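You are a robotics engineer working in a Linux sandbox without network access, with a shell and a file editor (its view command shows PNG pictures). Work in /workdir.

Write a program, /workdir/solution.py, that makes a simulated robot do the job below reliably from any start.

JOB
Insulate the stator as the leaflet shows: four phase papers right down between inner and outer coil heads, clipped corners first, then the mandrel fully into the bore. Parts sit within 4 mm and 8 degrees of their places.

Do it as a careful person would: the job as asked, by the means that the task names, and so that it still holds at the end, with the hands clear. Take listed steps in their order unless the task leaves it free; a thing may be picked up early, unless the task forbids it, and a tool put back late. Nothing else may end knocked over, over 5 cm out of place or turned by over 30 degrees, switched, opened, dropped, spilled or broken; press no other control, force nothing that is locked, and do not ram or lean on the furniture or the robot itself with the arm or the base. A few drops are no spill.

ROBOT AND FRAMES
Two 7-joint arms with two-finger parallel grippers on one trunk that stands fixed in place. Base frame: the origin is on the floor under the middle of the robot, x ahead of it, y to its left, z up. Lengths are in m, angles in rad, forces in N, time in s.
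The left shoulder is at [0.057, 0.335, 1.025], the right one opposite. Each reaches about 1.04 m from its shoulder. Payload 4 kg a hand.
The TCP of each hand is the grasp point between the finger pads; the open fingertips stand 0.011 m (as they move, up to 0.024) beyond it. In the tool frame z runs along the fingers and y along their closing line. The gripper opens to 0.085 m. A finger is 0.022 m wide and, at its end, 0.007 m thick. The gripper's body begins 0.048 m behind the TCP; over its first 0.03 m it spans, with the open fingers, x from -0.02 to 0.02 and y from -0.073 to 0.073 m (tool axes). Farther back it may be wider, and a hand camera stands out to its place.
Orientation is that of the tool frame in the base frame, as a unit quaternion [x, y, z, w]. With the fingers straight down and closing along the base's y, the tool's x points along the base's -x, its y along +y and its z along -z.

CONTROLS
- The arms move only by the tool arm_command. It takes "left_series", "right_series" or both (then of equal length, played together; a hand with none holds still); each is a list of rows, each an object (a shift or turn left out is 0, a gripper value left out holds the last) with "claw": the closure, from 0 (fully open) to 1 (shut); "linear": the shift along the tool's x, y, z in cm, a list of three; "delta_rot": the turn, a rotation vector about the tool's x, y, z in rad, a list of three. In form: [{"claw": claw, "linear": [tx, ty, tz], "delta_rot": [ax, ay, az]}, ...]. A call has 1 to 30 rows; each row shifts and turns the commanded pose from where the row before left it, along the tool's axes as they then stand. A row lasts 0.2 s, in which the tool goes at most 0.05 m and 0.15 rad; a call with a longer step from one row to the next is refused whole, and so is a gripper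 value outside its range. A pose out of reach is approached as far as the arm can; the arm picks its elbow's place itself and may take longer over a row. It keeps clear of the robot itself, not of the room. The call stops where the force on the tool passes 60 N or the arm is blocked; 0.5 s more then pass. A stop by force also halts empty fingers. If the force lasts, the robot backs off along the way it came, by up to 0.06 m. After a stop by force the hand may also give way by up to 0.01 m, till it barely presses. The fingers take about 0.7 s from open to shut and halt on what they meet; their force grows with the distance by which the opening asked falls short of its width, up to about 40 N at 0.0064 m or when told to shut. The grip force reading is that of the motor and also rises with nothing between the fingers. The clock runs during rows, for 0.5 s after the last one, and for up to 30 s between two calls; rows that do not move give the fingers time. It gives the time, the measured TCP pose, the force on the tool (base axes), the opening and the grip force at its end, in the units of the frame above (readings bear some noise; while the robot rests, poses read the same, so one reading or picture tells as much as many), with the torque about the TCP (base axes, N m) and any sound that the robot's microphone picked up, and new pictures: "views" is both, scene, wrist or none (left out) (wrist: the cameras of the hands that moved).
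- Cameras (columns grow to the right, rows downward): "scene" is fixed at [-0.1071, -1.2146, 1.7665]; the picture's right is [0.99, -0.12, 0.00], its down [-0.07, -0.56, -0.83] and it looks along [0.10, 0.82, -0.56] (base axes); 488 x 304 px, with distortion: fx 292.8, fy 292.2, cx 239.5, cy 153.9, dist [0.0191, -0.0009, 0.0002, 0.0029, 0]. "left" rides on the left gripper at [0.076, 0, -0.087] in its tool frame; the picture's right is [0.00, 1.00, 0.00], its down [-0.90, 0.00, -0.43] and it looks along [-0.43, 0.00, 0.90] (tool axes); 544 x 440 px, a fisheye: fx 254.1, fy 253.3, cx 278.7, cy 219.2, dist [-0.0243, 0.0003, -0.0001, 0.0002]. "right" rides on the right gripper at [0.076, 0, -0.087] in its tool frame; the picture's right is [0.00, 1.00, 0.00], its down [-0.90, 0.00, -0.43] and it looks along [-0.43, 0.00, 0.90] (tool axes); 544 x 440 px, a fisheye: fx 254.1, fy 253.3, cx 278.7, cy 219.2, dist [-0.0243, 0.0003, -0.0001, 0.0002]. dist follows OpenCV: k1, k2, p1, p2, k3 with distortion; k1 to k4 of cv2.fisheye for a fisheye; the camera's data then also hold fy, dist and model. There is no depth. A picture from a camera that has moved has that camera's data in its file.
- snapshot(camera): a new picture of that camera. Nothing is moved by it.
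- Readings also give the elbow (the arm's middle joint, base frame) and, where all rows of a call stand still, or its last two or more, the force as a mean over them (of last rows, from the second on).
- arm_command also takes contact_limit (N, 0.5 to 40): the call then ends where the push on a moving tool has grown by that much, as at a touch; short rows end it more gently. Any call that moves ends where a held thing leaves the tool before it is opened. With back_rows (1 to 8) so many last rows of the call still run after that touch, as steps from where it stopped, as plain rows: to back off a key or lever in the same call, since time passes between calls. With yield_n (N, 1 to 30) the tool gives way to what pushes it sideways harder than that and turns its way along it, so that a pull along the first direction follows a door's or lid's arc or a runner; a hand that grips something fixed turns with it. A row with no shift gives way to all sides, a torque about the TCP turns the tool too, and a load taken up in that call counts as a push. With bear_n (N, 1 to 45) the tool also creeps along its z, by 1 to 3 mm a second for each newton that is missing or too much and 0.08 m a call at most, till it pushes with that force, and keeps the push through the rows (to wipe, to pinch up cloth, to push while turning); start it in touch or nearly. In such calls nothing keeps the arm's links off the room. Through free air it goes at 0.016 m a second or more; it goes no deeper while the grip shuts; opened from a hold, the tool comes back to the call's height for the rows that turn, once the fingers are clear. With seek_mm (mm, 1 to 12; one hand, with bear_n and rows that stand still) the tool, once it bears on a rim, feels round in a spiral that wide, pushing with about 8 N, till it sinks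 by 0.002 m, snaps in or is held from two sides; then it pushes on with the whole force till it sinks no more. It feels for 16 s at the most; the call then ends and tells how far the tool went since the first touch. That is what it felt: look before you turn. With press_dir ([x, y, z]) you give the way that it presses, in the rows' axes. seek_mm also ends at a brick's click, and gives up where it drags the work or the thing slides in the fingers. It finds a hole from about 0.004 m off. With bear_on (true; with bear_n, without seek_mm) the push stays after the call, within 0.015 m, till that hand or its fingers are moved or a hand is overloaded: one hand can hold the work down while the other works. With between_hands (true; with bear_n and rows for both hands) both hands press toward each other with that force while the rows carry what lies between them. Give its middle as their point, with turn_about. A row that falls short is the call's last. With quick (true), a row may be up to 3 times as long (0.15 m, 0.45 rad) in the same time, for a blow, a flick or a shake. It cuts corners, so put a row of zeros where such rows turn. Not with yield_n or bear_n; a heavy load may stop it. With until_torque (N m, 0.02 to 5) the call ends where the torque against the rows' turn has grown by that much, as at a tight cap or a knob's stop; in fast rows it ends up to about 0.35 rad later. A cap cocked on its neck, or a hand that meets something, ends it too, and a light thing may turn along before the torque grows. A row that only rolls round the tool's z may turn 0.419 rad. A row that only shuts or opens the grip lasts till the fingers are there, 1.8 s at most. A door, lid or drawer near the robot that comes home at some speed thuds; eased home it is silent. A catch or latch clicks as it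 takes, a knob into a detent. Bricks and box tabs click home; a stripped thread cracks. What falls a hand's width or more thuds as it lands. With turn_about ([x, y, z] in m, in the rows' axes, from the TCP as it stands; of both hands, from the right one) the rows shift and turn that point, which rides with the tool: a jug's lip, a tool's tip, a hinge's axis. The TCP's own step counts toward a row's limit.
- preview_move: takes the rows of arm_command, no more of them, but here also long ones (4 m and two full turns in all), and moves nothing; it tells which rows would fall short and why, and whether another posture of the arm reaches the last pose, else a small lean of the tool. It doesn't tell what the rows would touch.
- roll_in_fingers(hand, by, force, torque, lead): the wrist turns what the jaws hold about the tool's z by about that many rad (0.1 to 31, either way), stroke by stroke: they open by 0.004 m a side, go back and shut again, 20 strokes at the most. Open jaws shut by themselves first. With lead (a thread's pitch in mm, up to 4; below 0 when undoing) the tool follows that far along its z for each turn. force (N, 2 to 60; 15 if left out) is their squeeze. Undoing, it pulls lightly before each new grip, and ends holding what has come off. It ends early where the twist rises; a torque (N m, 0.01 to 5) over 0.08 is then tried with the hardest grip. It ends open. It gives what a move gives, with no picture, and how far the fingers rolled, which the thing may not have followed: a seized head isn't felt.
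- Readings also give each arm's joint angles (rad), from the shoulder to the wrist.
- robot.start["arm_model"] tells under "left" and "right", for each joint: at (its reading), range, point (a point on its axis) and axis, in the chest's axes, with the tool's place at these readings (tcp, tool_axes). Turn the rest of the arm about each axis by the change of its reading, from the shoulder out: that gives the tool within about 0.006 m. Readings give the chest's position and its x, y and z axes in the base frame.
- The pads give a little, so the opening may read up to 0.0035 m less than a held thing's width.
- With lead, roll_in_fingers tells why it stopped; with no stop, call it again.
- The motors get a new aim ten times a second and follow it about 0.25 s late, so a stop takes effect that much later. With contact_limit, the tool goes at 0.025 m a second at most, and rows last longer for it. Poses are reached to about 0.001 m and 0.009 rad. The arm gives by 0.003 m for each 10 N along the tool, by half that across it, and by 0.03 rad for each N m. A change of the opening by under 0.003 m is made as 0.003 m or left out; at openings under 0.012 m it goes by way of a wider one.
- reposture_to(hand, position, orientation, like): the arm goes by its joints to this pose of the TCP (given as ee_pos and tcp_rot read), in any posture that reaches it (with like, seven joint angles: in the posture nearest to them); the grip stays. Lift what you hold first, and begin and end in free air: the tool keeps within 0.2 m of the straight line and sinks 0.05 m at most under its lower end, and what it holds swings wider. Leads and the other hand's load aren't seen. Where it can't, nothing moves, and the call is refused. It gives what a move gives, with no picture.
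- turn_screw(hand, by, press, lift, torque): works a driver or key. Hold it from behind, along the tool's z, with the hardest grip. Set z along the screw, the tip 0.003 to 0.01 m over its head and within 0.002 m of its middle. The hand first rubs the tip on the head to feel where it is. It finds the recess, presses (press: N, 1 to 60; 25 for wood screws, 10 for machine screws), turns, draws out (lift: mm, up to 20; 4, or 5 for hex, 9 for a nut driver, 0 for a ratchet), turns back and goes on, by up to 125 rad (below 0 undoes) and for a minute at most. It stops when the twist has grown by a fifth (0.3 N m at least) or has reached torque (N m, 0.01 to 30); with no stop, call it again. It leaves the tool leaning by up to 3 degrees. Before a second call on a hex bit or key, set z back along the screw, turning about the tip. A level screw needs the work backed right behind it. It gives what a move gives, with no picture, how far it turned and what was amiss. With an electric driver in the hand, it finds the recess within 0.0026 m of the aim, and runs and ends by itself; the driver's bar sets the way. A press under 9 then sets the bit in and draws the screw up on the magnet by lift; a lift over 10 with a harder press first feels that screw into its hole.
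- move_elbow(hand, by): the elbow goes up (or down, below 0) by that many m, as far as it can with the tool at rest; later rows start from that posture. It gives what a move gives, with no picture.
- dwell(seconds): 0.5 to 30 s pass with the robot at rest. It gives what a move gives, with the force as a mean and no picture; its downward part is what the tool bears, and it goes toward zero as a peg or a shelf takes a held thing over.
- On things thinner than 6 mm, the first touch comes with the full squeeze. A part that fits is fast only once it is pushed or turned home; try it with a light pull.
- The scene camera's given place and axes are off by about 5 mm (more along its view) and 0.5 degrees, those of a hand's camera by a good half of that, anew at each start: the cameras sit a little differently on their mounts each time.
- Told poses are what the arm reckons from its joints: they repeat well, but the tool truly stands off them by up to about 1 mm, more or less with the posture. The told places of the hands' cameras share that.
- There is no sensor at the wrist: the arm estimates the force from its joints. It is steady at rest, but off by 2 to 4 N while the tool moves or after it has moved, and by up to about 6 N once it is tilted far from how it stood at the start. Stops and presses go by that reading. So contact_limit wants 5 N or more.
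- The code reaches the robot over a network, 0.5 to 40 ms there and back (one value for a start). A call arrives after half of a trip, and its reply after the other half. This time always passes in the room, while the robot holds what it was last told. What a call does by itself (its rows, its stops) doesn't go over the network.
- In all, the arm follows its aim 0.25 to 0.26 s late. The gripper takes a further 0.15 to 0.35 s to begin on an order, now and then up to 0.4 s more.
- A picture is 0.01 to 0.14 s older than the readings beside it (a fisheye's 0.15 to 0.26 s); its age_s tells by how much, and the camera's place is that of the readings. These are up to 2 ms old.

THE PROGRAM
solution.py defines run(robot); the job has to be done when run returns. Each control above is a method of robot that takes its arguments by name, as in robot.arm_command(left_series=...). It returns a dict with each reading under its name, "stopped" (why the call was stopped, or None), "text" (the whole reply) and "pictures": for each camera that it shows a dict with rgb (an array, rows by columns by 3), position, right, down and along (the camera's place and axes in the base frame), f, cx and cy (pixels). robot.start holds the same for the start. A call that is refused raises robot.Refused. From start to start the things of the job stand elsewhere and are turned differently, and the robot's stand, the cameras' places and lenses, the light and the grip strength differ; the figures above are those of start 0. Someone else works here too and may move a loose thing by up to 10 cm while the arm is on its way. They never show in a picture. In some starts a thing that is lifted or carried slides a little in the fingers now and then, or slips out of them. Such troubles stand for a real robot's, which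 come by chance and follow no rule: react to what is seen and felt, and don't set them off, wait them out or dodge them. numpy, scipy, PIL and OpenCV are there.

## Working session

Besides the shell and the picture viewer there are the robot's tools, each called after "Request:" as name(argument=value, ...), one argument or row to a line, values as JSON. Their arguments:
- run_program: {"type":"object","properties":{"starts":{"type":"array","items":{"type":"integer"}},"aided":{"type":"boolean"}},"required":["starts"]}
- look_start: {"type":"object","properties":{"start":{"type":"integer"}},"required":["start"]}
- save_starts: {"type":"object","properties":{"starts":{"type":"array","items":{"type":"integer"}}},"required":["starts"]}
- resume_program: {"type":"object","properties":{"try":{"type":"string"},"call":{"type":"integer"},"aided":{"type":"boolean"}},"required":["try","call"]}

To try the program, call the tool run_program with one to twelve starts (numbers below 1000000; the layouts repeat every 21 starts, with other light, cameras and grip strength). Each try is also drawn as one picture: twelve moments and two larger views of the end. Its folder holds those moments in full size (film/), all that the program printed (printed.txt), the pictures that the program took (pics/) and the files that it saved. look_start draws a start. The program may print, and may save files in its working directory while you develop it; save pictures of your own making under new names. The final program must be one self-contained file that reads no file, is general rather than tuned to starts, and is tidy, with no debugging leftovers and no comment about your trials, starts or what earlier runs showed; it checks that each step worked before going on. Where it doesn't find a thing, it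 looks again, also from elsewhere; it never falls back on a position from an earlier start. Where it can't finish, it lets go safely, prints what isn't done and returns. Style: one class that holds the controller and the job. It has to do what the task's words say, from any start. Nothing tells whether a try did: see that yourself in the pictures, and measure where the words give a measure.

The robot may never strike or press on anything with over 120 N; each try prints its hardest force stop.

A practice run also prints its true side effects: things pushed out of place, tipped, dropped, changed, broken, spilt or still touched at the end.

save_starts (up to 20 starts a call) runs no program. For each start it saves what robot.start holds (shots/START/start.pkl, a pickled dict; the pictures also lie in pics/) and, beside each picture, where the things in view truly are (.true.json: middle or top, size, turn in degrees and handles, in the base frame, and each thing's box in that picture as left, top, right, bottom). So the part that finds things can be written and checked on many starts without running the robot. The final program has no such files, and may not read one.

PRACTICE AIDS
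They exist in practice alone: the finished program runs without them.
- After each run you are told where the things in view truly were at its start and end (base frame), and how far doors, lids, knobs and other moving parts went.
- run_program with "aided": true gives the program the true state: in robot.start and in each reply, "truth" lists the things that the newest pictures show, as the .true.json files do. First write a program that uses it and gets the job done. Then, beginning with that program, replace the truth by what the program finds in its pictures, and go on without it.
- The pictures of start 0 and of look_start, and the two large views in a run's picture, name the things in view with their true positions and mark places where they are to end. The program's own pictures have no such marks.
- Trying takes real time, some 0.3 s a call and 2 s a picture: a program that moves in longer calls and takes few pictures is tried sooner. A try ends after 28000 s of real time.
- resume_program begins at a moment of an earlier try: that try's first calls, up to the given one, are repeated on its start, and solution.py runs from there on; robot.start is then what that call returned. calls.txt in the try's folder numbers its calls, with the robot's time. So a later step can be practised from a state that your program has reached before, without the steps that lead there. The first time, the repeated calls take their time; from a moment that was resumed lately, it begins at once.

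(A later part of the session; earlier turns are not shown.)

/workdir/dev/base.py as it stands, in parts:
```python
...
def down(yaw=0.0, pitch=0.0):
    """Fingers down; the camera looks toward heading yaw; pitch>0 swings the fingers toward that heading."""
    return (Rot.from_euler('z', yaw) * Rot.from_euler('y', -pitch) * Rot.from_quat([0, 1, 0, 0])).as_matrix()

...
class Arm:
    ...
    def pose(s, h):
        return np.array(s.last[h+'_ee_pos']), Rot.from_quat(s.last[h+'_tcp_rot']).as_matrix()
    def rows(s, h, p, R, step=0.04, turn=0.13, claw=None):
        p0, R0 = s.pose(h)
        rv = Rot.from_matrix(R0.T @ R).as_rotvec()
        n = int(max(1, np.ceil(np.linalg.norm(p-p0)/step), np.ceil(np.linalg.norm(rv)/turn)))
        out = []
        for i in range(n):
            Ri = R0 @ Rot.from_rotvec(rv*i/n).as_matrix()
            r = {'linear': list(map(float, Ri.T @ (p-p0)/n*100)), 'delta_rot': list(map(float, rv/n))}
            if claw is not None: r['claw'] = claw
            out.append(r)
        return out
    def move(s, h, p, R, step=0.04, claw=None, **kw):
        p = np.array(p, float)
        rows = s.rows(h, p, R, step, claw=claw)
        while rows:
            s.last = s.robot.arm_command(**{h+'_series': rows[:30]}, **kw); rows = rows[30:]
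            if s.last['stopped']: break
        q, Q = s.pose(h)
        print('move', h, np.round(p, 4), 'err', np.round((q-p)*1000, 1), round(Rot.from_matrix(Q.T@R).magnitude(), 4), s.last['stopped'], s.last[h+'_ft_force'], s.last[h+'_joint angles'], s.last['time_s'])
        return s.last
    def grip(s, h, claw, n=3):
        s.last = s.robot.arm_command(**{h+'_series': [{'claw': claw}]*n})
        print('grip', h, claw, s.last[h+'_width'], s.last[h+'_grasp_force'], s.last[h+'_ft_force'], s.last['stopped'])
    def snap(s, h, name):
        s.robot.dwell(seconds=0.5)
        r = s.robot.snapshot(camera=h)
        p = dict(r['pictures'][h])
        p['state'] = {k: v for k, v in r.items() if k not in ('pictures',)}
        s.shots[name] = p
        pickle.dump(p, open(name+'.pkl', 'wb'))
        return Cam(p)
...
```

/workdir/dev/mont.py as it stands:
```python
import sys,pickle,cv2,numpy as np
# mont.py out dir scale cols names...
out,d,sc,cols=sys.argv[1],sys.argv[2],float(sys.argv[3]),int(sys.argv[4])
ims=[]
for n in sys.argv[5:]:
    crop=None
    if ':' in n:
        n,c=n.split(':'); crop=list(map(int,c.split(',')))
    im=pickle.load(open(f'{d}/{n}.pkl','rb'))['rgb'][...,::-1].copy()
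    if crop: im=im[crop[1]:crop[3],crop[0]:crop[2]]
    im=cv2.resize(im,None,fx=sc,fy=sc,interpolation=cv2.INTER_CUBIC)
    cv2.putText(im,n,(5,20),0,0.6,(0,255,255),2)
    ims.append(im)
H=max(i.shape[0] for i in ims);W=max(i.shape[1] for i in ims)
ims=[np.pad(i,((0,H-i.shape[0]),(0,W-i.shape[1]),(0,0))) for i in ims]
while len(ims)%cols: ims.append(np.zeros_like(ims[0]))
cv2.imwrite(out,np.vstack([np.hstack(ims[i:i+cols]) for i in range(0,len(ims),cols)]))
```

```bash
cd /workdir; head -75 runs/006_start0/printed.txt | grep -v '^right_\|^chest\|elbow' | cut -c1-220; python3 dev/mont.py pics/a.png runs/006_start0 1.6 3 t1:90,60,470,380 g0:90,60,470,380 g2:90,60,470,380 g3:90,60,470,380 g5:90,60,470,380 h0:90,60,470,380 h1:90,60,470,380 o0:90,60,470,380
```

```text
move right [ 0.45 -0.35  1.15] err [0.5 0.8 0.5] 0.002 None [0.0, 0.2, 0.0] [-0.518, 0.234, -0.625, 1.302, 0.134, 1.648, 3.06] 2.5
move left [0.46 0.05 0.95] err [ 0.  -0.7  0.4] 0.0047 None [-0.8, 1.2, -1.1] [0.307, 0.562, -0.492, 1.485, 0.279, 1.168, 1.145] 5.0
time_s: 5.0
left_ee_pos: [0.46, 0.0493, 0.9504]
left_tcp_rot: [-0.544, 0.839, 0.002, 0.001]
left_ft_force: [-0.8, 1.2, -1.1]
left_moment: [-0.22, -0.14, 0.03]
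left_width: 0.0
left_grasp_force: 20.7
left_joint angles: [0.307, 0.562, -0.492, 1.485, 0.279, 1.168, 1.145]
left joints allow a turn about the tool's z of: [2.618, -5.411]
move left [0.46 0.05 0.95] err [0.  1.  0.3] 0.0058 None [-1.0, 0.6, -1.0] [0.295, 0.557, -0.496, 1.494, 0.274, 1.157, 1.154] 5.7
move left [0.46 0.05 0.95] err [ 0.2 -0.6 -0.3] 0.0087 None [-1.9, 0.5, -0.9] [0.307, 0.56, -0.489, 1.489, 0.279, 1.162, 1.138] 6.5
move left [0.46 0.05 0.95] err [-0.3  0.7 -0.4] 0.0058 None [-1.1, 0.4, -1.0] [0.297, 0.559, -0.496, 1.496, 0.274, 1.155, 1.154] 7.3
[0.46   0.0507 0.9498] [-0.544, 0.839, -0.002, -0.002]
[0.4591 0.0509 0.9498] [-0.544, 0.839, -0.002, -0.002]
[0.4592 0.0509 0.9498] [-0.544, 0.839, -0.002, -0.002]
[0.4592 0.0509 0.9497] [-0.544, 0.839, -0.002, -0.002]
[0.4592 0.0509 0.9498] [-0.544, 0.839, -0.002, -0.002]
[0.4592 0.0509 0.9497] [-0.544, 0.839, -0.002, -0.002]
move left [0.46  0.05  0.775] err [ 0.7 -0.3  0.1] 0.0065 None [-1.6, -0.5, -1.1] [0.368, 0.806, -0.382, 1.691, 0.419, 0.723, 1.031] 13.3
move left [0.46  0.05  0.755] err [0.2 0.4 8.6] 0.0047 stopped in row 15 (left hand): the force on the tool changed by as much as was asked; the commanded pose now lies on the row's line, as far along as the tool got [-2
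time_s: 16.9
left_ee_pos: [0.4602, 0.0504, 0.7636]
left_tcp_rot: [-0.544, 0.839, 0.001, -0.002]
left_ft_force: [-2.2, 0.8, -0.5]
left_moment: [-0.24, -0.3, 0.04]
left_width: 0.0
left_grasp_force: 21.0
left_joint angles: [0.372, 0.829, -0.375, 1.689, 0.424, 0.707, 1.028]
left joints allow a turn about the tool's z of: [2.618, -5.236]
stopped in row 15 (left hand): the force on the tool changed by as much as was asked; the commanded pose now lies on the row's line, as far along as the tool got
move left [0.46 0.05 0.95] err [-0.8 -1.5  0.3] 0.0047 None [-1.5, 1.2, -0.2] [0.305, 0.562, -0.499, 1.489, 0.286, 1.166, 1.138] 18.6
move left [ 0.6235 -0.02    0.93  ] err [ 0.2  0.1 -0.7] 0.0047 None [-0.5, 0.7, -0.7] [0.463, 1.009, -0.332, 0.634, 0.279, 1.531, 0.915] 20.1
move left [ 0.6235 -0.02    0.905 ] err [0.1 1.  0.2] 0.006 None [-1.7, 1.2, 0.9] [0.454, 1.011, -0.33, 0.709, 0.281, 1.452, 0.897] 21.0
move left [ 0.6235 -0.02    0.885 ] err [0.2 0.2 4.2] 0.0035 stopped in row 21 (left hand): the force on the tool changed by as much as was asked; the commanded pose now lies on the row's line, as far along as the tool g
move left [ 0.6235 -0.02    0.93  ] err [-0.3  1.   0.1] 0.0035 None [-0.8, -0.5, -0.3] [0.461, 0.998, -0.33, 0.651, 0.276, 1.518, 0.915] 28.9
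move left [0.5307 0.2058 0.928 ] err [ 0.2 -0.4  0.4] 0.0047 None [-1.5, -0.1, -2.5] [-0.045, 0.578, -0.485, 1.536, 0.293, 1.096, 1.484] 31.0
0.026
move left [0.5307 0.2058 0.838 ] err [-0.4 -0.3 -0.5] 0.004 None [-0.8, 0.8, -1.2] [-0.014, 0.703, -0.433, 1.648, 0.365, 0.874, 1.424] 33.2
move left [0.5307 0.2058 0.801 ] err [0.1 0.  0.2] 0.002 None [-2.0, 0.7, -1.3] [0.003, 0.763, -0.405, 1.676, 0.396, 0.789, 1.398] 35.6
grip left 1.0 0.002 33.6 [-2.3, 1.0, -1.2] None
move left [0.5307 0.2058 0.838 ] err [ 0.1  0.3 -0.6] 0.0028 None [-2.0, 0.9, -0.1] [-0.016, 0.703, -0.435, 1.648, 0.367, 0.873, 1.422] 41.6
     {'centre': [0.529, 0.207, 0.806], 'size': [0.008, 0.051, 0.036], 'yaw': -24.0, 'tilt': 0, 'foot_top_z': [0.788, 0.824]}
     {'centre': [0.565, 0.191, 0.77], 'size': [0.008, 0.051, 0.036], 'yaw': -24.0, 'tilt': 0, 'foot_top_z': [0.752, 0.788]}
     {'centre': [0.601, 0.174, 0.77], 'size': [0.008, 0.051, 0.036], 'yaw': -24.0, 'tilt': 0, 'foot_top_z': [0.752, 0.788]}
     {'centre': [0.638, 0.158, 0.77], 'size': [0.008, 0.051, 0.036], 'yaw': -24.0, 'tilt': 0, 'foot_top_z': [0.752, 0.788]}
move left [0.5307 0.2058 0.938 ] err [0.1 0.  0.8] 0.0073 None [-1.1, 0.2, -0.8] [-0.061, 0.571, -0.501, 1.515, 0.283, 1.129, 1.494] 44.0
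move left [0.666  0.0275 0.94  ] err [-1.1 -0.4 -1.5] 0.0075 None [-1.2, 1.5, 0.2] [0.464, 1.04, 0.003, 0.497, 0.0, 1.606, -0.457] 48.9
     {'centre': [0.665, 0.023, 0.905], 'size': [0.008, 0.051, 0.036], 'yaw': 90.0, 'tilt': 0, 'foot_top_z': [0.887, 0.923]}
     {'centre': [0.565, 0.191, 0.77], 'size': [0.008, 0.051, 0.036], 'yaw': -24.0, 'tilt': 0, 'foot_top_z': [0.752, 0.788]}
     {'centre': [0.601, 0.174, 0.77], 'size': [0.008, 0.051, 0.036], 'yaw': -24.0, 'tilt': 0, 'foot_top_z': [0.752, 0.788]}
     {'centre': [0.638, 0.158, 0.77], 'size': [0.008, 0.051, 0.036], 'yaw': -24.0, 'tilt': 0, 'foot_top_z': [0.752, 0.788]}
```

View /workdir/pics/a.png

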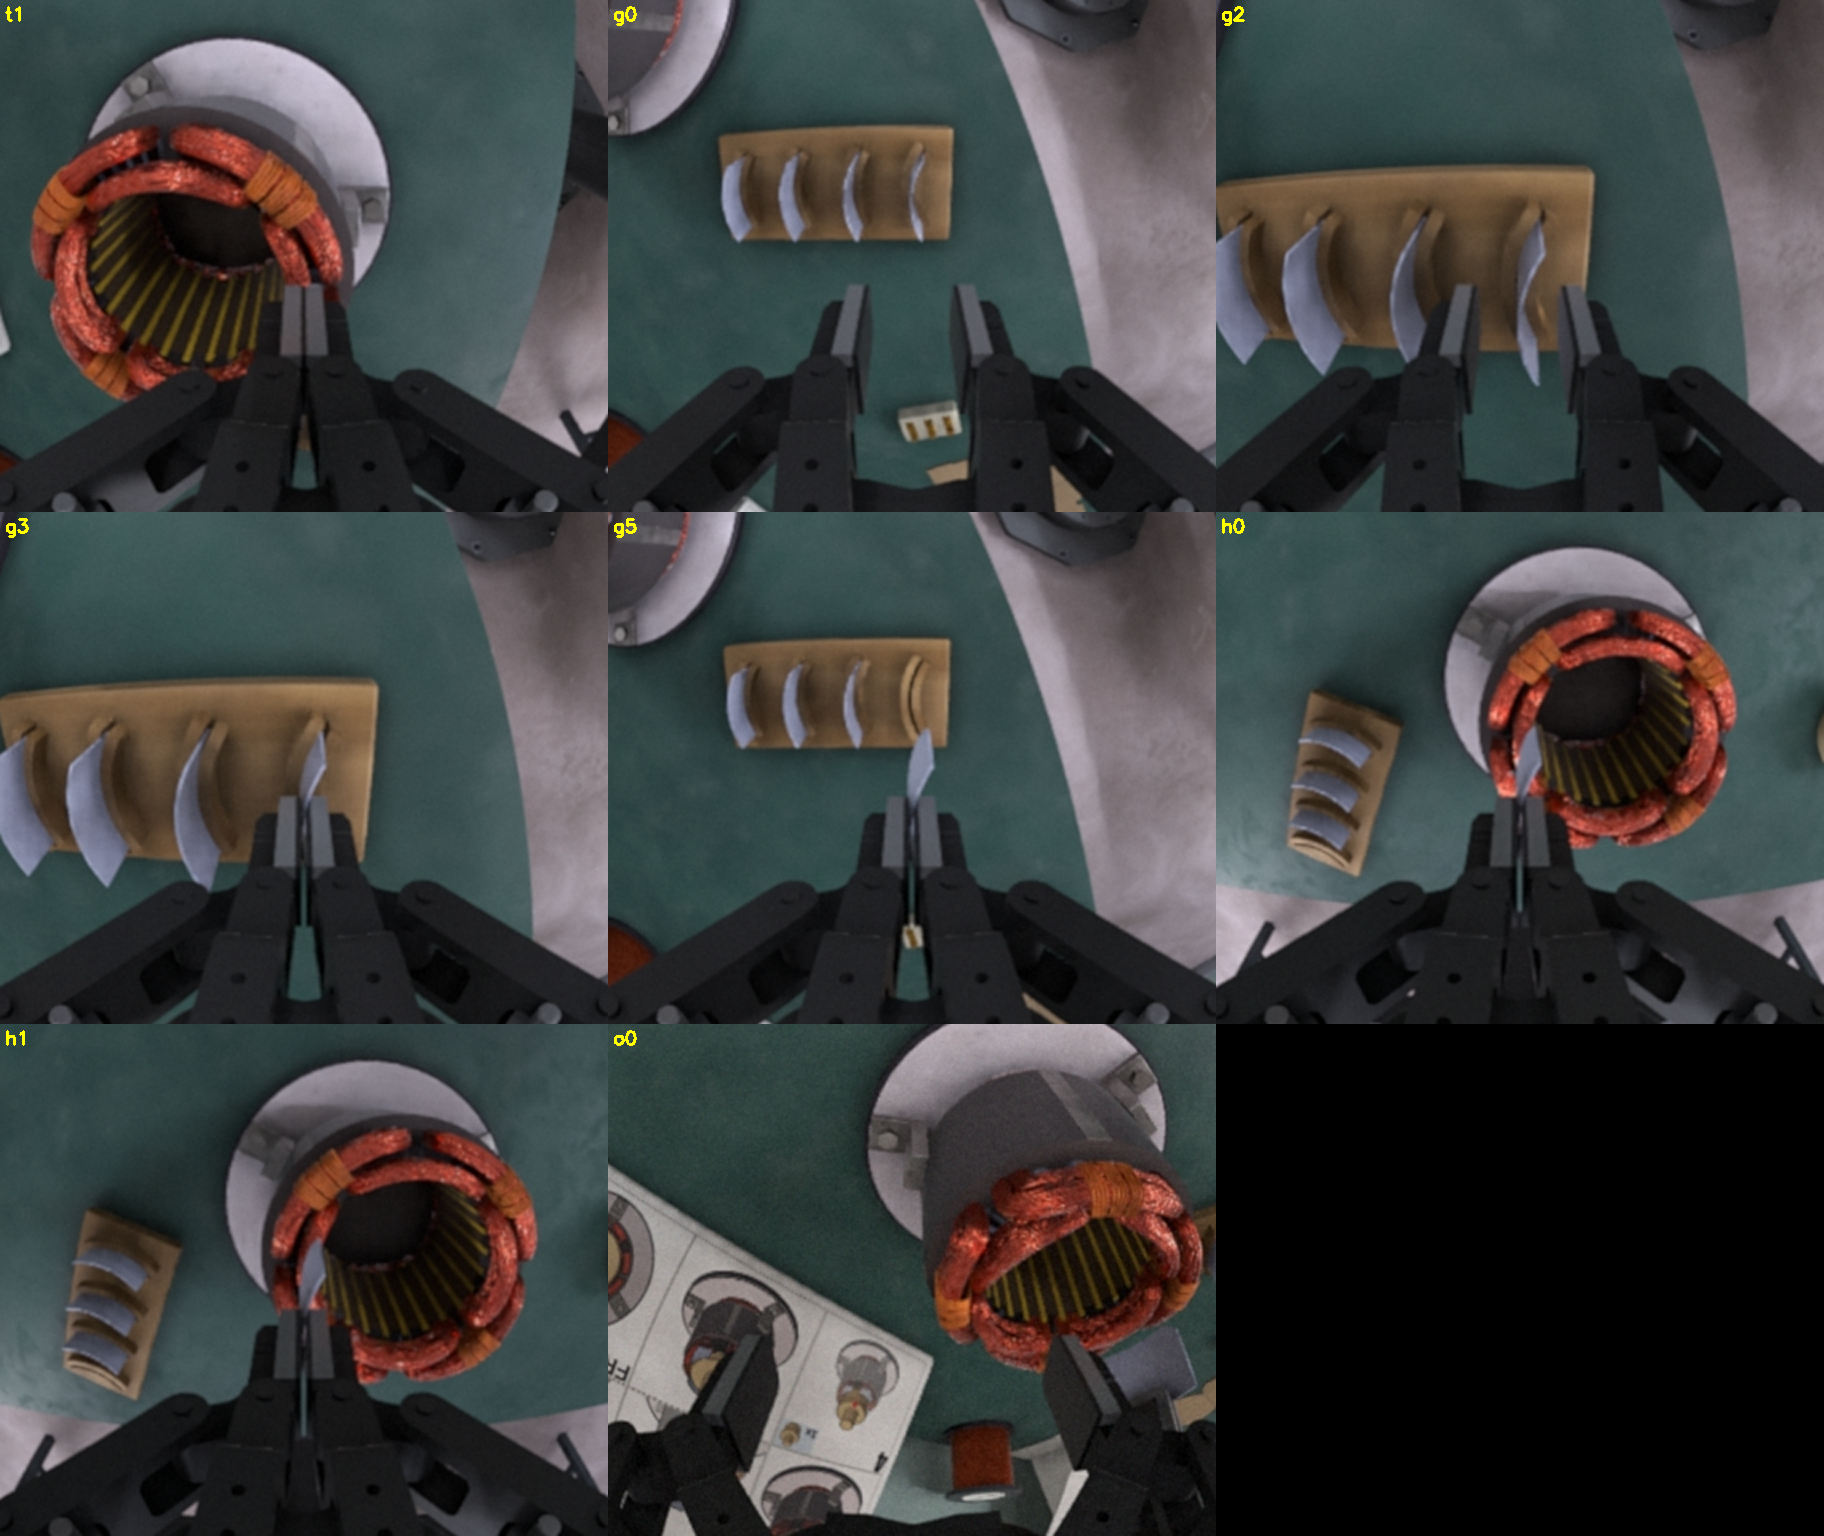

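```bash
cd /workdir; tail -8 runs/006_start0/calls.txt; python3 - <<'EOF'
import re
s=open('dev/base.py').read()
s=s.replace("        p0, R0 = s.pose(h)\n        rv","        p0, R0 = s.cmd[h]\n        rv")
s=s.replace("        q, Q = s.pose(h)\n","        q, Q = s.pose(h)\n        s.cmd[h] = (q, Q) if s.last['stopped'] else (p, R)\n")
s=s.replace("s.last['stopped'], s.last[h+'_ft_force']","(s.last['stopped'] or '')[:70], s.last[h+'_ft_force']")
s+='''
def truth(a, name='curved phase paper', near=None):
    for t in a.last.get('truth', []):
        if name in t['name'] and (near is None or np.hypot(*(np.array(t['centre'][:2])-near[:2])) < 0.1): print('    ', {k: v for k, v in t.items() if k not in ('name', 'box', 'size')})
'''
open('dev/base.py','w').write(s)
EOF
cat > dev/e1.py <<'EOF'
def run(robot):
    a = Arm(robot)
    d = np.radians
    C = np.array([0.666, -0.0195, 0])
    R = down(d(180))
    for off in (0, 0.001, -0.001, 0.002, -0.002, 0.003, -0.003):
        print('OFF', off)
        p = C+[0, 0.0475+off, 0]
        a.move('left', p+[0, 0, 0.922], R, step=0.005)
        a.move('left', p+[0, 0, 0.892], R, step=0.002, contact_limit=6, views='wrist'); truth(a, near=C)
        a.move('left', p+[0, 0, 0.922], R, step=0.005, views='wrist'); truth(a, near=C)
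EOF
cat dev/base.py dev/e1.py > solution.py
```

```text
42 49.9 s dwell
43 49.9 s snapshot
44 51.3 s arm_command
45 52.3 s dwell
46 52.4 s snapshot
47 55.1 s arm_command
48 56.1 s dwell
49 56.2 s snapshot
```

Request:
resume_program(
  try="006_start0",
  call=45,
  aided=true,
)

```text
start 0: the program ran to its end; ended at 85 s after 21 calls; force stops 0; side effects: ph paper0 is still touched; picture: runs/007_start0/film.png
truly, at the start (base frame, m): curved phase paper middle [0.528, 0.207, 0.77], turned -24.0 degrees; curved phase paper middle [0.565, 0.191, 0.77], turned -24.0 degrees; curved phase paper middle [0.601, 0.174, 0.77], turned -24.0 degrees; curved phase paper middle [0.638, 0.158, 0.77], turned -24.0 degrees; short stepped mandrel middle [0.641, -0.29, 0.793], turned 126.0 degrees; phase paper holder middle [0.582, 0.183, 0.752], turned -24.0 degrees
truly, at the end (base frame, m): curved phase paper middle [0.666, 0.021, 0.889], turned 91.0 degrees; curved phase paper middle [0.565, 0.191, 0.77], turned -24.0 degrees; curved phase paper middle [0.601, 0.174, 0.77], turned -24.0 degrees; curved phase paper middle [0.638, 0.158, 0.77], turned -24.0 degrees; short stepped mandrel middle [0.641, -0.29, 0.793], turned 126.0 degrees; phase paper holder middle [0.582, 0.183, 0.752], turned -24.0 degrees; leaflet middle [0.972, -0.105, 0.873], turned -96.0 degrees; ball bearing middle [0.56, -0.49, 0.744], turned -90.0 degrees; cream terminal board middle [0.61, 0.43, 0.751], turned -10.0 degrees
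truly, parts that move: brown spares mailer right inner wall turns from 90 (shut) to 0 (open) degrees: 0 at the start, 0 to 0 on the way, 0 at the end; brown spares mailer right wall top turns from 90 (shut) to 0 (open) degrees: 0 at the start, 0 to 0 on the way, 0 at the end; brown spares mailer right outer wall turns from 90 (shut) to 0 (open) degrees: -0 at the start, -0 to -0 on the way, -0 at the end; brown spares mailer right front ear turns from 90 (shut) to 0 (open) degrees: -0 at the start, -0 to -0 on the way, -0 at the end; brown spares mailer right back ear turns from 90 (shut) to 0 (open) degrees: 0 at the start, 0 to 0 on the way, 0 at the end
e left [0.666 0.03  0.892] err [1.  0.6 5.9] 0.0049 stopped in row 16 (left hand): the force on the tool changed by as muc [-0.1, 1.5, -1.1] [0.457, 1.038, 0.002, 0.632, -0.002, 1.466, -0.456] 69.8
     {'centre': [0.667, 0.027, 0.864], 'yaw': 91.0, 'tilt': 1, 'foot_top_z': [0.846, 0.883]}
move left [0.666 0.03  0.922] err [-1.1 -1.4  0. ] 0.0028  [-0.9, 1.4, -0.7] [0.461, 1.038, 0.003, 0.555, -0.003, 1.55, -0.461] 71.4
     {'centre': [0.665, 0.025, 0.889], 'yaw': 91.0, 'tilt': 1, 'foot_top_z': [0.87, 0.907]}
OFF -0.002
move left [0.666 0.026 0.922] err [-1.2 -1.4 -0.4] 0.0035  [-0.9, 1.0, -0.7] [0.466, 1.045, 0.003, 0.541, -0.003, 1.559, -0.466] 72.1
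move left [0.666 0.026 0.892] err [-0.9 -1.1 25.4] 0.0045 stopped in row 6 (left hand): the force on the tool changed by as much [-0.9, 0.5, 0.9] [0.466, 1.045, 0.003, 0.553, -0.003, 1.545, -0.466] 73.9
     {'centre': [0.665, 0.021, 0.884], 'yaw': 91.0, 'tilt': 1, 'foot_top_z': [0.865, 0.903]}
move left [0.666 0.026 0.922] err [-0.1  0.  -0.6] 0.0028  [-1.0, 0.8, -0.5] [0.464, 1.047, 0.003, 0.538, -0.003, 1.56, -0.463] 74.6
     {'centre': [0.666, 0.022, 0.888], 'yaw': 91.0, 'tilt': 1, 'foot_top_z': [0.87, 0.907]}
OFF 0.003
move left [0.666 0.031 0.922] err [ 0.5 -0.  -0.3] 0.0045  [-1.2, 0.2, 0.2] [0.456, 1.038, 0.003, 0.555, -0.003, 1.552, -0.456] 75.6
move left [0.666 0.031 0.892] err [ 0.7 -0.1  5.8] 0.0075 stopped in row 16 (left hand): the force on the tool changed by as muc [0.3, 0.5, 0.4] [0.457, 1.035, 0.002, 0.639, -0.002, 1.463, -0.457] 79.5
     {'centre': [0.667, 0.027, 0.865], 'yaw': 91.0, 'tilt': 2, 'foot_top_z': [0.846, 0.883]}
move left [0.666 0.031 0.922] err [-0.7  0.5 -0.9] 0.0087  [-2.5, 1.4, 0.0] [0.459, 1.037, 0.005, 0.56, 0.0, 1.55, -0.45] 81.0
     {'centre': [0.666, 0.028, 0.888], 'yaw': 90.0, 'tilt': 2, 'foot_top_z': [0.869, 0.907]}
OFF -0.003
move left [0.666 0.025 0.922] err [ 0.  -0.2 -0.3] 0.0102  [-3.0, 1.7, -0.4] [0.468, 1.051, 0.005, 0.527, 0.0, 1.567, -0.459] 82.0
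move left [0.666 0.025 0.892] err [-0.3 -0.2 25.4] 0.0102 stopped in row 6 (left hand): the force on the tool changed by as much [-2.5, 1.8, 0.7] [0.468, 1.052, 0.005, 0.541, 0.0, 1.553, -0.459] 83.8
     {'centre': [0.666, 0.021, 0.884], 'yaw': 90.0, 'tilt': 2, 'foot_top_z': [0.865, 0.903]}
move left [0.666 0.025 0.922] err [ 0.   0.1 -0.2] 0.0049  [-2.9, 1.5, 0.3] [0.464, 1.045, 0.003, 0.539, -0.005, 1.557, -0.464] 84.5
     {'centre': [0.666, 0.021, 0.889], 'yaw': 91.0, 'tilt': 2, 'foot_top_z': [0.87, 0.907]}
```

```bash
cd /workdir; head -26 runs/007_start0/printed.txt | sed 's/stopped in row \([0-9]*\).*as m[a-z]*/STOP\1/' | cut -c1-130
```

```text
OFF 0
move left [0.666 0.028 0.922] err [-0.6  0.  -0.3] 0.0045  [-2.1, 1.7, -1.2] [0.463, 1.04, 0.003, 0.553, 0.0, 1.552, -0.463] 53.1
move left [0.666 0.028 0.892] err [ 0.   0.2 25. ] 0.0049 STOP6 [-1.9, 1.1, -0.2] [0.459, 1.035, 0.002, 0.578, -0.002, 1.525, -0.4
     {'centre': [0.666, 0.024, 0.884], 'yaw': 91.0, 'tilt': 0, 'foot_top_z': [0.866, 0.902]}
move left [0.666 0.028 0.922] err [0.1 0.3 0.1] 0.006  [-1.4, 1.5, -1.0] [0.461, 1.033, 0.002, 0.565, -0.002, 1.538, -0.461] 55.8
     {'centre': [0.666, 0.024, 0.889], 'yaw': 91.0, 'tilt': 0, 'foot_top_z': [0.871, 0.907]}
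OFF 0.001
move left [0.666 0.029 0.922] err [ 0.  -0.6 -0.4] 0.006  [-1.4, 1.4, -1.1] [0.461, 1.033, 0.002, 0.565, -0.002, 1.538, -0.461] 56
move left [0.666 0.029 0.892] err [0.7 1.1 5.7] 0.0108 STOP16 [-0.5, 4.1, 0.3] [0.463, 1.038, 0.005, 0.63, 0.002, 1.468, -0.468] 6
     {'centre': [0.667, 0.027, 0.864], 'yaw': 91.0, 'tilt': 1, 'foot_top_z': [0.846, 0.883]}
move left [0.666 0.029 0.922] err [-0.7 -1.8 -0.3] 0.0131  [-2.4, 0.5, -1.2] [0.457, 1.049, -0.002, 0.532, -0.007, 1.566, -0.452] 
     {'centre': [0.665, 0.023, 0.888], 'yaw': 90.0, 'tilt': 1, 'foot_top_z': [0.87, 0.906]}
OFF -0.001
move left [0.666 0.027 0.922] err [-0.5 -0.9 -0.5] 0.0117  [-2.4, 1.7, -0.6] [0.459, 1.051, -0.002, 0.531, -0.007, 1.567, -0.454] 
move left [0.666 0.027 0.892] err [-0.7 -0.6 25.2] 0.0131 STOP7 [-1.9, 1.0, 0.0] [0.459, 1.051, -0.002, 0.545, -0.007, 1.555, -0.4
     {'centre': [0.665, 0.022, 0.884], 'yaw': 90.0, 'tilt': 0, 'foot_top_z': [0.866, 0.902]}
move left [0.666 0.027 0.922] err [-0.4 -0.5 -0.5] 0.0072  [-1.7, 0.8, -0.9] [0.464, 1.044, 0.003, 0.543, 0.0, 1.557, -0.457] 65.2
     {'centre': [0.666, 0.023, 0.888], 'yaw': 90.0, 'tilt': 1, 'foot_top_z': [0.87, 0.907]}
OFF 0.002
move left [0.666 0.03  0.922] err [ 0.1 -0.7  0.1] 0.0072  [-1.6, 1.2, -0.9] [0.461, 1.04, 0.003, 0.552, 0.0, 1.552, -0.454] 66.0
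move left [0.666 0.03  0.892] err [1.  0.6 5.9] 0.0049 STOP16 [-0.1, 1.5, -1.1] [0.457, 1.038, 0.002, 0.632, -0.002, 1.466, -0.456
     {'centre': [0.667, 0.027, 0.864], 'yaw': 91.0, 'tilt': 1, 'foot_top_z': [0.846, 0.883]}
move left [0.666 0.03  0.922] err [-1.1 -1.4  0. ] 0.0028  [-0.9, 1.4, -0.7] [0.461, 1.038, 0.003, 0.555, -0.003, 1.55, -0.461] 71
     {'centre': [0.665, 0.025, 0.889], 'yaw': 91.0, 'tilt': 1, 'foot_top_z': [0.87, 0.907]}
OFF -0.002
move left [0.666 0.026 0.922] err [-1.2 -1.4 -0.4] 0.0035  [-0.9, 1.0, -0.7] [0.466, 1.045, 0.003, 0.541, -0.003, 1.559, -0.466] 7
```

```bash
cd /workdir; grep -ho '"tilt": [-0-9.]*' shots/*/pics/*.true.json | sort | uniq -c; sed -i "s/^        print('move', h/        if not getattr(s, 'quiet', 0): print('move', h/" dev/base.py; cat > dev/e1.py <<'EOF'
def run(robot):
    a = Arm(robot); a.quiet = 1
    d = np.radians
    C = np.array([0.666, -0.0195, 0])
    R = down(d(180))
    def foot():
        p, Q = a.pose('left'); return np.round((p+Q@[0, 0, 0.0513]-C)*1000, 1), round(np.degrees(Rot.from_matrix(Q@R.T).as_rotvec()[2]), 1)
    for t, r in [(0, x) for x in (48, 48.5, 49, 49.5, 50, 50.5, 51, 51.5, 52, 52.5, 53, 53.5, 52.5, 52, 51.5, 51, 49, 48.5)]+[(x, 50) for x in (2, 4, 6, 8, 10, -2, -4, -6, -8, -10)]:
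        th = t/50
        Rr = down(d(180)-th)
        p = C+np.array([np.sin(th), np.cos(th), 0])*r/1000
        a.move('left', p+[0, 0, 0.920], Rr, step=0.005)
        f0 = foot()
        a.move('left', p+[0, 0, 0.913], Rr, step=0.001, contact_limit=5)
        print(t, r, f0, foot(), 'BLOCK' if a.last['stopped'] else 'in', a.last['left_ft_force'])
        a.move('left', p+[0, 0, 0.920], Rr, step=0.005)
EOF
cat dev/base.py dev/e1.py > solution.py
```

```text
    402 "tilt": 0
```

Request:
resume_program(
  try="006_start0",
  call=45,
)

```text
start 0: the program ran to its end; ended at 160 s after 84 calls; force stops 0; side effects: ph paper0 is still touched; picture: runs/008_start0/film.png
truly, at the start (base frame, m): curved phase paper middle [0.528, 0.207, 0.77], turned -24.0 degrees; curved phase paper middle [0.565, 0.191, 0.77], turned -24.0 degrees; curved phase paper middle [0.601, 0.174, 0.77], turned -24.0 degrees; curved phase paper middle [0.638, 0.158, 0.77], turned -24.0 degrees; short stepped mandrel middle [0.641, -0.29, 0.793], turned 126.0 degrees; phase paper holder middle [0.582, 0.183, 0.752], turned -24.0 degrees
truly, at the end (base frame, m): curved phase paper middle [0.656, 0.026, 0.887], turned 102.0 degrees; curved phase paper middle [0.565, 0.191, 0.77], turned -24.0 degrees; curved phase paper middle [0.601, 0.174, 0.77], turned -24.0 degrees; curved phase paper middle [0.638, 0.158, 0.77], turned -24.0 degrees; short stepped mandrel middle [0.641, -0.29, 0.793], turned 126.0 degrees; phase paper holder middle [0.582, 0.183, 0.752], turned -24.0 degrees; leaflet middle [0.972, -0.105, 0.873], turned -96.0 degrees; cream terminal board middle [0.61, 0.43, 0.751], turned -10.0 degrees; ball bearing middle [0.56, -0.49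, 0.744], turned -90.0 degrees
40e+01, 8.678e+02]), np.float64(0.1)) (array([-2.000e-01,  5.320e+01,  8.659e+02]), np.float64(0.1)) BLOCK [-2.1, 1.0, -0.9]
0 53 (array([3.000e-01, 5.270e+01, 8.687e+02]), np.float64(0.1)) (array([7.000e-01, 5.190e+01, 8.626e+02]), np.float64(0.1)) in [-1.4, -1.8, 0.8]
0 53.5 (array([  1. ,  53.2, 869. ]), np.float64(0.1)) (array([  1.1,  52.1, 862.3]), np.float64(0.2)) in [-1.2, -1.3, 0.4]
0 52.5 (array([4.000e-01, 5.180e+01, 8.682e+02]), np.float64(0.1)) (array([7.000e-01, 5.130e+01, 8.618e+02]), np.float64(0.1)) in [-0.9, -0.8, -1.3]
0 52 (array([3.000e-01, 5.200e+01, 8.676e+02]), np.float64(0.1)) (array([6.000e-01, 5.100e+01, 8.611e+02]), np.float64(0.1)) in [-1.5, 0.4, 0.5]
0 51.5 (array([5.000e-01, 5.110e+01, 8.679e+02]), np.float64(0.1)) (array([  0.9,  50.9, 861.1]), np.float64(0.1)) in [-1.8, -0.1, -0.2]
0 51 (array([8.000e-01, 5.000e+01, 8.676e+02]), np.float64(0.1)) (array([4.000e-01, 5.020e+01, 8.604e+02]), np.float64(0.1)) in [-1.3, -0.7, -0.3]
0 49 (array([2.000e-01, 4.900e+01, 8.676e+02]), np.float64(0.1)) (array([4.000e-01, 4.970e+01, 8.597e+02]), np.float64(0.2)) in [-0.6, 3.2, -0.1]
0 48.5 (array([7.00e-01, 4.84e+01, 8.67e+02]), np.float64(0.1)) (array([8.00e-01, 4.93e+01, 8.61e+02]), np.float64(0.2)) in [-0.5, 2.6, -0.1]
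2 50 (array([  2.9,  49.4, 866.9]), np.float64(-2.1)) (array([  3.1,  49.9, 859.8]), np.float64(-2.1)) in [-0.1, 1.7, -0.7]
4 50 (array([  3.8,  49.2, 866.4]), np.float64(-4.5)) (array([  4.2,  50. , 858.7]), np.float64(-4.4)) in [-0.8, 2.1, -1.2]
6 50 (array([  6.7,  50.1, 866. ]), np.float64(-6.9)) (array([  6.5,  50.1, 859.5]), np.float64(-6.8)) in [-1.0, 0.8, 0.3]
8 50 (array([  8.6,  49.7, 865.9]), np.float64(-9.2)) (array([  8.9,  49.6, 859. ]), np.float64(-9.2)) in [-1.8, 2.2, 0.2]
10 50 (array([ 10.4,  49.2, 865.8]), np.float64(-11.3)) (array([ 10.9,  49.4, 859.1]), np.float64(-11.1)) in [-1.9, 0.2, -0.6]
-2 50 (array([ -1.6,  49.6, 866.8]), np.float64(2.3)) (array([ -1.1,  49.9, 858.1]), np.float64(2.3)) in [-1.4, 1.0, -0.8]
-4 50 (array([ -4.1,  49.7, 865.8]), np.float64(4.5)) (array([ -3. ,  49.6, 858.9]), np.float64(4.5)) in [-2.1, 0.4, -1.3]
-6 50 (array([ -5.4,  49.8, 865.9]), np.float64(6.5)) (array([ -4.8,  49.6, 859.7]), np.float64(6.5)) in [-1.7, 0.7, 1.0]
-8 50 (array([ -8.1,  48.8, 865.5]), np.float64(8.8)) (array([ -6.8,  49.5, 861.2]), np.float64(8.8)) in [-0.3, 0.5, 3.7]
-10 50 (array([-10.2,  48.5, 865.5]), np.float64(11.3)) (array([ -9.6,  49.2, 862.5]), np.float64(11.5)) BLOCK [-1.5, 1.4, 0.2]
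```

```bash
cd /workdir; python3 - <<'EOF'
import numpy as np,re
for l in open('runs/008_start0/printed.txt'):
    v=[float(x) for x in re.findall(r'(?<![a-z0-9])-?\d+\.?\d*(?:e[-+]\d+)?',l)]
    print(' '.join('%.1f'%x for x in v),'BLOCK' in l)
EOF
sed -i '1a np.set_printoptions(suppress=True, linewidth=200, legacy="1.25")' dev/base.py
```

```text
0.0 48.0 0.0 48.0 868.5 0.1 -0.1 47.5 865.2 0.1 -1.4 1.9 -1.2 True
0.0 48.5 -0.3 49.1 868.3 0.1 0.5 49.3 861.6 0.1 -0.8 1.7 -0.9 False
0.0 49.0 -0.0 49.5 868.2 0.1 0.1 49.4 861.8 0.1 -2.8 2.2 -1.7 False
0.0 49.5 -0.1 49.6 868.4 0.1 0.4 49.7 861.5 0.1 -2.8 1.1 -1.6 False
0.0 50.0 0.3 50.5 868.1 0.1 -0.1 49.9 861.0 0.1 -1.4 -0.8 -1.0 False
0.0 50.5 -0.0 50.4 868.0 0.1 0.5 50.1 861.2 0.1 -0.5 0.7 0.1 False
0.0 51.0 0.3 51.4 867.7 0.1 0.2 50.4 861.0 0.1 -0.1 -0.9 0.8 False
0.0 51.5 0.1 52.0 867.3 0.1 0.2 50.7 860.9 0.1 -0.9 -0.4 0.4 False
0.0 52.0 -0.1 52.6 867.5 0.1 0.5 51.4 861.0 0.2 -0.3 -1.1 0.5 False
0.0 52.5 0.1 52.4 867.8 0.1 -0.2 53.2 865.9 0.1 -2.1 1.0 -0.9 True
0.0 53.0 0.3 52.7 868.7 0.1 0.7 51.9 862.6 0.1 -1.4 -1.8 0.8 False
0.0 53.5 1.0 53.2 869.0 0.1 1.1 52.1 862.3 0.2 -1.2 -1.3 0.4 False
0.0 52.5 0.4 51.8 868.2 0.1 0.7 51.3 861.8 0.1 -0.9 -0.8 -1.3 False
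0.0 52.0 0.3 52.0 867.6 0.1 0.6 51.0 861.1 0.1 -1.5 0.4 0.5 False
0.0 51.5 0.5 51.1 867.9 0.1 0.9 50.9 861.1 0.1 -1.8 -0.1 -0.2 False
0.0 51.0 0.8 50.0 867.6 0.1 0.4 50.2 860.4 0.1 -1.3 -0.7 -0.3 False
0.0 49.0 0.2 49.0 867.6 0.1 0.4 49.7 859.7 0.2 -0.6 3.2 -0.1 False
0.0 48.5 0.7 48.4 867.0 0.1 0.8 49.3 861.0 0.2 -0.5 2.6 -0.1 False
2.0 50.0 2.9 49.4 866.9 -2.1 3.1 49.9 859.8 -2.1 -0.1 1.7 -0.7 False
4.0 50.0 3.8 49.2 866.4 -4.5 4.2 50.0 858.7 -4.4 -0.8 2.1 -1.2 False
6.0 50.0 6.7 50.1 866.0 -6.9 6.5 50.1 859.5 -6.8 -1.0 0.8 0.3 False
8.0 50.0 8.6 49.7 865.9 -9.2 8.9 49.6 859.0 -9.2 -1.8 2.2 0.2 False
10.0 50.0 10.4 49.2 865.8 -11.3 10.9 49.4 859.1 -11.1 -1.9 0.2 -0.6 False
-2.0 50.0 -1.6 49.6 866.8 2.3 -1.1 49.9 858.1 2.3 -1.4 1.0 -0.8 False
-4.0 50.0 -4.1 49.7 865.8 4.5 -3.0 49.6 858.9 4.5 -2.1 0.4 -1.3 False
-6.0 50.0 -5.4 49.8 865.9 6.5 -4.8 49.6 859.7 6.5 -1.7 0.7 1.0 False
-8.0 50.0 -8.1 48.8 865.5 8.8 -6.8 49.5 861.2 8.8 -0.3 0.5 3.7 False
-10.0 50.0 -10.2 48.5 865.5 11.3 -9.6 49.2 862.5 11.5 -1.5 1.4 0.2 True
```

```bash
cd /workdir; cat >> dev/base.py <<'EOF'

SH = {'left': np.array([0.057, 0.335, 1.025]), 'right': np.array([0.057, -0.335, 1.025])}
def split(R):
    z = R[:, 2]; ax = np.cross([0, 0, -1.], z); s = np.linalg.norm(ax)
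    sw = ax/(s+1e-12)*np.arctan2(s, -z[2])
    x = Rot.from_rotvec(-sw).apply(R[:, 0])
    return sw, np.arctan2(-x[1], -x[0])
def roll_of(h, p, R):
    w = p-0.3095*R[:, 2]-SH[h]; d = np.linalg.norm(w); u = w/d
    up = np.array([0, 0, 1.])-u*u[2]; up /= np.linalg.norm(up)
    c = np.clip((0.421**2+d*d-0.314**2)/(2*0.421*d), -1, 1)
    f = w-0.421*(c*u+np.sqrt(1-c*c)*up); f /= np.linalg.norm(f)
    t = R.T@f
    return d, np.arccos(t[2]), np.arctan2(t[1], t[0])
def travel(s, h, p, R, claw=None, **kw):
    p = np.array(p, float); p0, R0 = s.cmd[h]
    (s0, t0), (s1, t1) = split(R0), split(R)
    want = roll_of(h, p, R)[2]-roll_of(h, p0, R0)[2]
    dt = t1-t0; dt += 2*np.pi*np.round((want-dt)/(2*np.pi))
    n = int(np.ceil(max(1, np.linalg.norm(p-p0)/0.045, np.hypot(np.linalg.norm(s1-s0), dt)/0.13)))
    P = [(p0+(p-p0)*i/n, Rot.from_rotvec(s0+(s1-s0)*i/n).as_matrix()@down(t0+dt*i/n)) for i in range(n+1)]
    rows = [{'linear': list(map(float, A.T@(b-a)*100)), 'delta_rot': list(map(float, Rot.from_matrix(A.T@B).as_rotvec()))} for (a, A), (b, B) in zip(P, P[1:])]
    if claw is not None: rows[0]['claw'] = claw
    if getattr(s, 'prev', 0): print({k: v for k, v in s.robot.preview_move(**{h+'_series': rows[:30]}).items()})
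    while rows:
        s.last = s.robot.arm_command(**{h+'_series': rows[:30]}, **kw); rows = rows[30:]
        if s.last['stopped']: break
    q, Q = s.pose(h)
    s.cmd[h] = (q, Q) if s.last['stopped'] else (p, R)
    print('travel', h, np.round(p, 4), 'err', np.round((q-p)*1000, 1), round(Rot.from_matrix(Q.T@R).magnitude(), 4), s.last['stopped'], s.last[h+'_joint angles'], np.round(roll_of(h, p, R), 2), s.last['time_s'])
Arm.travel = travel
def grip_pose(C, phi, z0, side, beta, D=0.0125):
    span = min(0.022*np.cos(beta), D/np.tan(beta+1e-9))
    al = side*(np.radians(30)-span/2/0.05)
    a = phi+al; n = np.array([np.cos(a), np.sin(a), 0]); hd = side*np.array([-n[1], n[0], 0])
    R = down(np.arctan2(hd[1], hd[0]), -beta)
    corner = np.array([C[0], C[1], z0+0.036-D])+n*(0.05-span**2/0.8)+hd*span/2
    return corner-R@[-0.011, 0, 0.0236], R
EOF
cat > dev/e1.py <<'EOF'
def run(robot):
    a = Arm(robot)
    d = np.radians; Z = np.array([0, 0, 1.])
    a.travel('right', [0.35, -0.45, 1.15], down())
    C = np.array([0.666, -0.019, 0])
    th = d(-24); n = np.array([np.cos(th), np.sin(th), 0])
    for k, phi, side, beta in ((3, 0, 1, 30), (0, -90, -1, 22), (1, 180, -1, 0), (2, 90, 1, 42)):
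        print('PAPER', k)
        Ck = np.array([0.583, 0.1825, 0])+n*((k-1.5)*0.04-0.0467)
        p, R = grip_pose(Ck, th, 0.752, side, d(beta))
        a.prev = k == 3
        a.travel('left', p+Z*0.14, R, claw=0.75)
        a.prev = 0
        a.move('left', p+Z*0.04, R)
        a.snap('left', f'a{k}')
        a.move('left', p, R, step=0.01, contact_limit=6)
        a.grip('left', 1.0)
        a.move('left', p+Z*0.03, R, step=0.005, views='wrist'); truth(a, near=Ck)
        a.move('left', p+Z*0.14, R)
        a.snap('left', f'b{k}')
        p, R = grip_pose(C, d(phi), 0.846, side, d(beta))
        a.travel('left', p+Z*0.05, R)
        a.move('left', p+Z*0.026, R, step=0.01, views='wrist'); truth(a, near=C)
        a.snap('left', f'c{k}')
        a.move('left', p-Z*0.003, R, step=0.002, contact_limit=7, views='wrist'); truth(a, near=C)
        a.grip('left', 0.85)
        a.move('left', p+Z*0.05, R, step=0.01, views='wrist'); truth(a, near=C)
        a.snap('left', f'd{k}')
    a.travel('left', [0.40, 0.35, 1.1], down(d(60)))
    M = np.array([0.641, -0.29, 0.83])
    R = down(d(-90))
    a.travel('right', M+Z*0.12, R)
    a.snap('right', 'm0')
    a.move('right', M+Z*0.003, R, step=0.02)
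    a.grip('right', 1.0, 5)
    a.move('right', M+Z*0.16, R, step=0.02, views='wrist'); truth(a, 'mandrel')
    a.snap('right', 'm1')
    a.travel('right', C+Z*0.99, R)
    a.snap('right', 'm2')
    a.move('right', C+Z*0.95, R, step=0.005, contact_limit=7, views='wrist'); truth(a, 'mandrel')
    a.snap('right', 'm3')
    a.move('right', C+Z*0.89, R, step=0.004, contact_limit=7, views='wrist'); truth(a, 'mandrel')
    a.snap('right', 'm4')
EOF
cat dev/base.py dev/e1.py > solution.py
```

```text
(no output)
```

Request:
run_program(
  starts=[0],
  aided=true,
)

```text
start 0: the program ran to its end; ended at 145 s after 98 calls; force stops 0; side effects: ph mandrel is still touched; picture: runs/009_start0/film.png
truly, at the start (base frame, m): curved phase paper middle [0.528, 0.207, 0.77], turned -24.0 degrees; curved phase paper middle [0.565, 0.191, 0.77], turned -24.0 degrees; curved phase paper middle [0.601, 0.174, 0.77], turned -24.0 degrees; curved phase paper middle [0.638, 0.158, 0.77], turned -24.0 degrees; short stepped mandrel middle [0.641, -0.29, 0.793], turned 126.0 degrees; phase paper holder middle [0.582, 0.183, 0.752], turned -24.0 degrees
truly, at the end (base frame, m): curved phase paper middle [0.668, -0.067, 0.864], turned -90.0 degrees; curved phase paper middle [0.622, -0.025, 0.864], turned -175.0 degrees; curved phase paper middle [0.669, 0.027, 0.864], turned 93.0 degrees; curved phase paper middle [0.655, -0.026, 0.756], turned 135.0 degrees; short stepped mandrel middle [0.668, -0.02, 0.888], turned 126.0 degrees; phase paper holder middle [0.581, 0.183, 0.752], turned -24.0 degrees; leaflet middle [0.972, -0.105, 0.873], turned -96.0 degrees; cream terminal board middle [0.61, 0.43, 0.751], turned -10.0 degrees
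truly, parts that move: brown spares mailer right inner wall turns from 90 (shut) to 0 (open) degrees: 0 at the start, 0 to 0 on the way, 0 at the end; brown spares mailer right wall top turns from 90 (shut) to 0 (open) degrees: 0 at the start, 0 to 0 on the way, 0 at the end; brown spares mailer right outer wall turns from 90 (shut) to 0 (open) degrees: -0 at the start, -0 to -0 on the way, -0 at the end; brown spares mailer right back ear turns from 90 (shut) to 0 (open) degrees: 0 at the start, 0 to 0 on the way, 0 at the end; brown spares mailer right front ear turns from 90 (shut) to 0 (open) degrees: -0 at the start, -0 to -0 on the way, -0 at the end
8 0.0217 0.8914] err [-1.1 -1.1 20.2] 0.0078 stopped in row 8 (left hand): the force on the tool changed by as much [-2.7, -0.1, -1.1] [1.215, 0.867, 0.773, 1.466, 0.168, 0.632, -1.26] 110.4
     {'centre': [0.668, -0.067, 0.864], 'yaw': -90.0, 'tilt': 0, 'foot_top_z': [0.846, 0.882]}
     {'centre': [0.622, -0.025, 0.864], 'yaw': -175.0, 'tilt': 0, 'foot_top_z': [0.846, 0.882]}
     {'centre': [0.666, 0.025, 0.882], 'yaw': 89.0, 'tilt': 6, 'foot_top_z': [0.862, 0.903]}
     {'centre': [0.655, -0.026, 0.756], 'yaw': 135.0, 'tilt': 90, 'foot_top_z': [0.752, 0.76]}
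grip left 0.85 0.0128 0.1 [-3.2, 0.1, -0.9] None
move left [0.6338 0.0217 0.9444] err [0.4 0.5 0.8] 0.0063  [-3.2, 0.6, -1.4] [1.201, 0.813, 0.766, 1.426, 0.175, 0.707, -1.215] 113.1
     {'centre': [0.668, -0.067, 0.864], 'yaw': -90.0, 'tilt': 0, 'foot_top_z': [0.846, 0.882]}
     {'centre': [0.622, -0.025, 0.864], 'yaw': -175.0, 'tilt': 0, 'foot_top_z': [0.846, 0.882]}
     {'centre': [0.669, 0.027, 0.864], 'yaw': 93.0, 'tilt': 0, 'foot_top_z': [0.846, 0.882]}
     {'centre': [0.655, -0.026, 0.756], 'yaw': 135.0, 'tilt': 90, 'foot_top_z': [0.752, 0.76]}
travel left [0.4  0.35 1.1 ] err [0.9 0.9 1.4] 0.006 None [0.22, 0.066, 0.314, 1.614, -0.024, 1.47, 2.19] [ 0.52  1.46 -2.14] 118.8
travel right [ 0.641 -0.29   0.95 ] err [-0.1  0.5 -1.2] 0.0063 None [-0.141, 0.777, -0.459, 1.087, 0.325, 1.349, 1.297] [0.63 1.32 1.49] 127.2
move right [ 0.641 -0.29   0.833] err [ 0.8  0.2 -1.3] 0.0035  [-0.4, -0.2, 0.8] [-0.14, 0.892, -0.419, 1.258, 0.372, 1.068, 1.255] 130.0
grip right 1.0 0.042 39.6 [-0.7, -0.3, 0.9] None
move right [ 0.641 -0.29   0.99 ] err [-0.3  0.6 -1.5] 0.006  [1.5, -0.6, -5.1] [-0.131, 0.747, -0.456, 1.009, 0.307, 1.447, 1.321] 134.3
     {'centre': [0.641, -0.289, 0.95], 'yaw': 126.0, 'tilt': 0, 'foot_top_z': [0.897, 1.004]}
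travel right [ 0.666 -0.019  0.99 ] err [ 0.7 -0.1 -0.8] 0.0028 None [0.463, 1.166, -0.358, 0.07, 0.351, 1.909, 1.084] [0.74 1.95 1.09] 137.6
move right [ 0.666 -0.019  0.95 ] err [ 0.8  0.1 -0.5] 0.002  [1.7, 0.2, -3.0] [0.41, 1.091, -0.374, 0.387, 0.333, 1.684, 1.021] 141.0
     {'centre': [0.667, -0.018, 0.912], 'yaw': 126.0, 'tilt': 0, 'foot_top_z': [0.858, 0.965]}
move right [ 0.666 -0.019  0.89 ] err [ 1.8 -0.6 36.2] 0.0045 stopped in row 8 (right hand): the force on the tool changed by as muc [3.6, -0.5, -3.3] [0.394, 1.08, -0.374, 0.489, 0.333, 1.595, 1.004] 144.3
     {'centre': [0.668, -0.02, 0.888], 'yaw': 126.0, 'tilt': 1, 'foot_top_z': [0.834, 0.943]}
```

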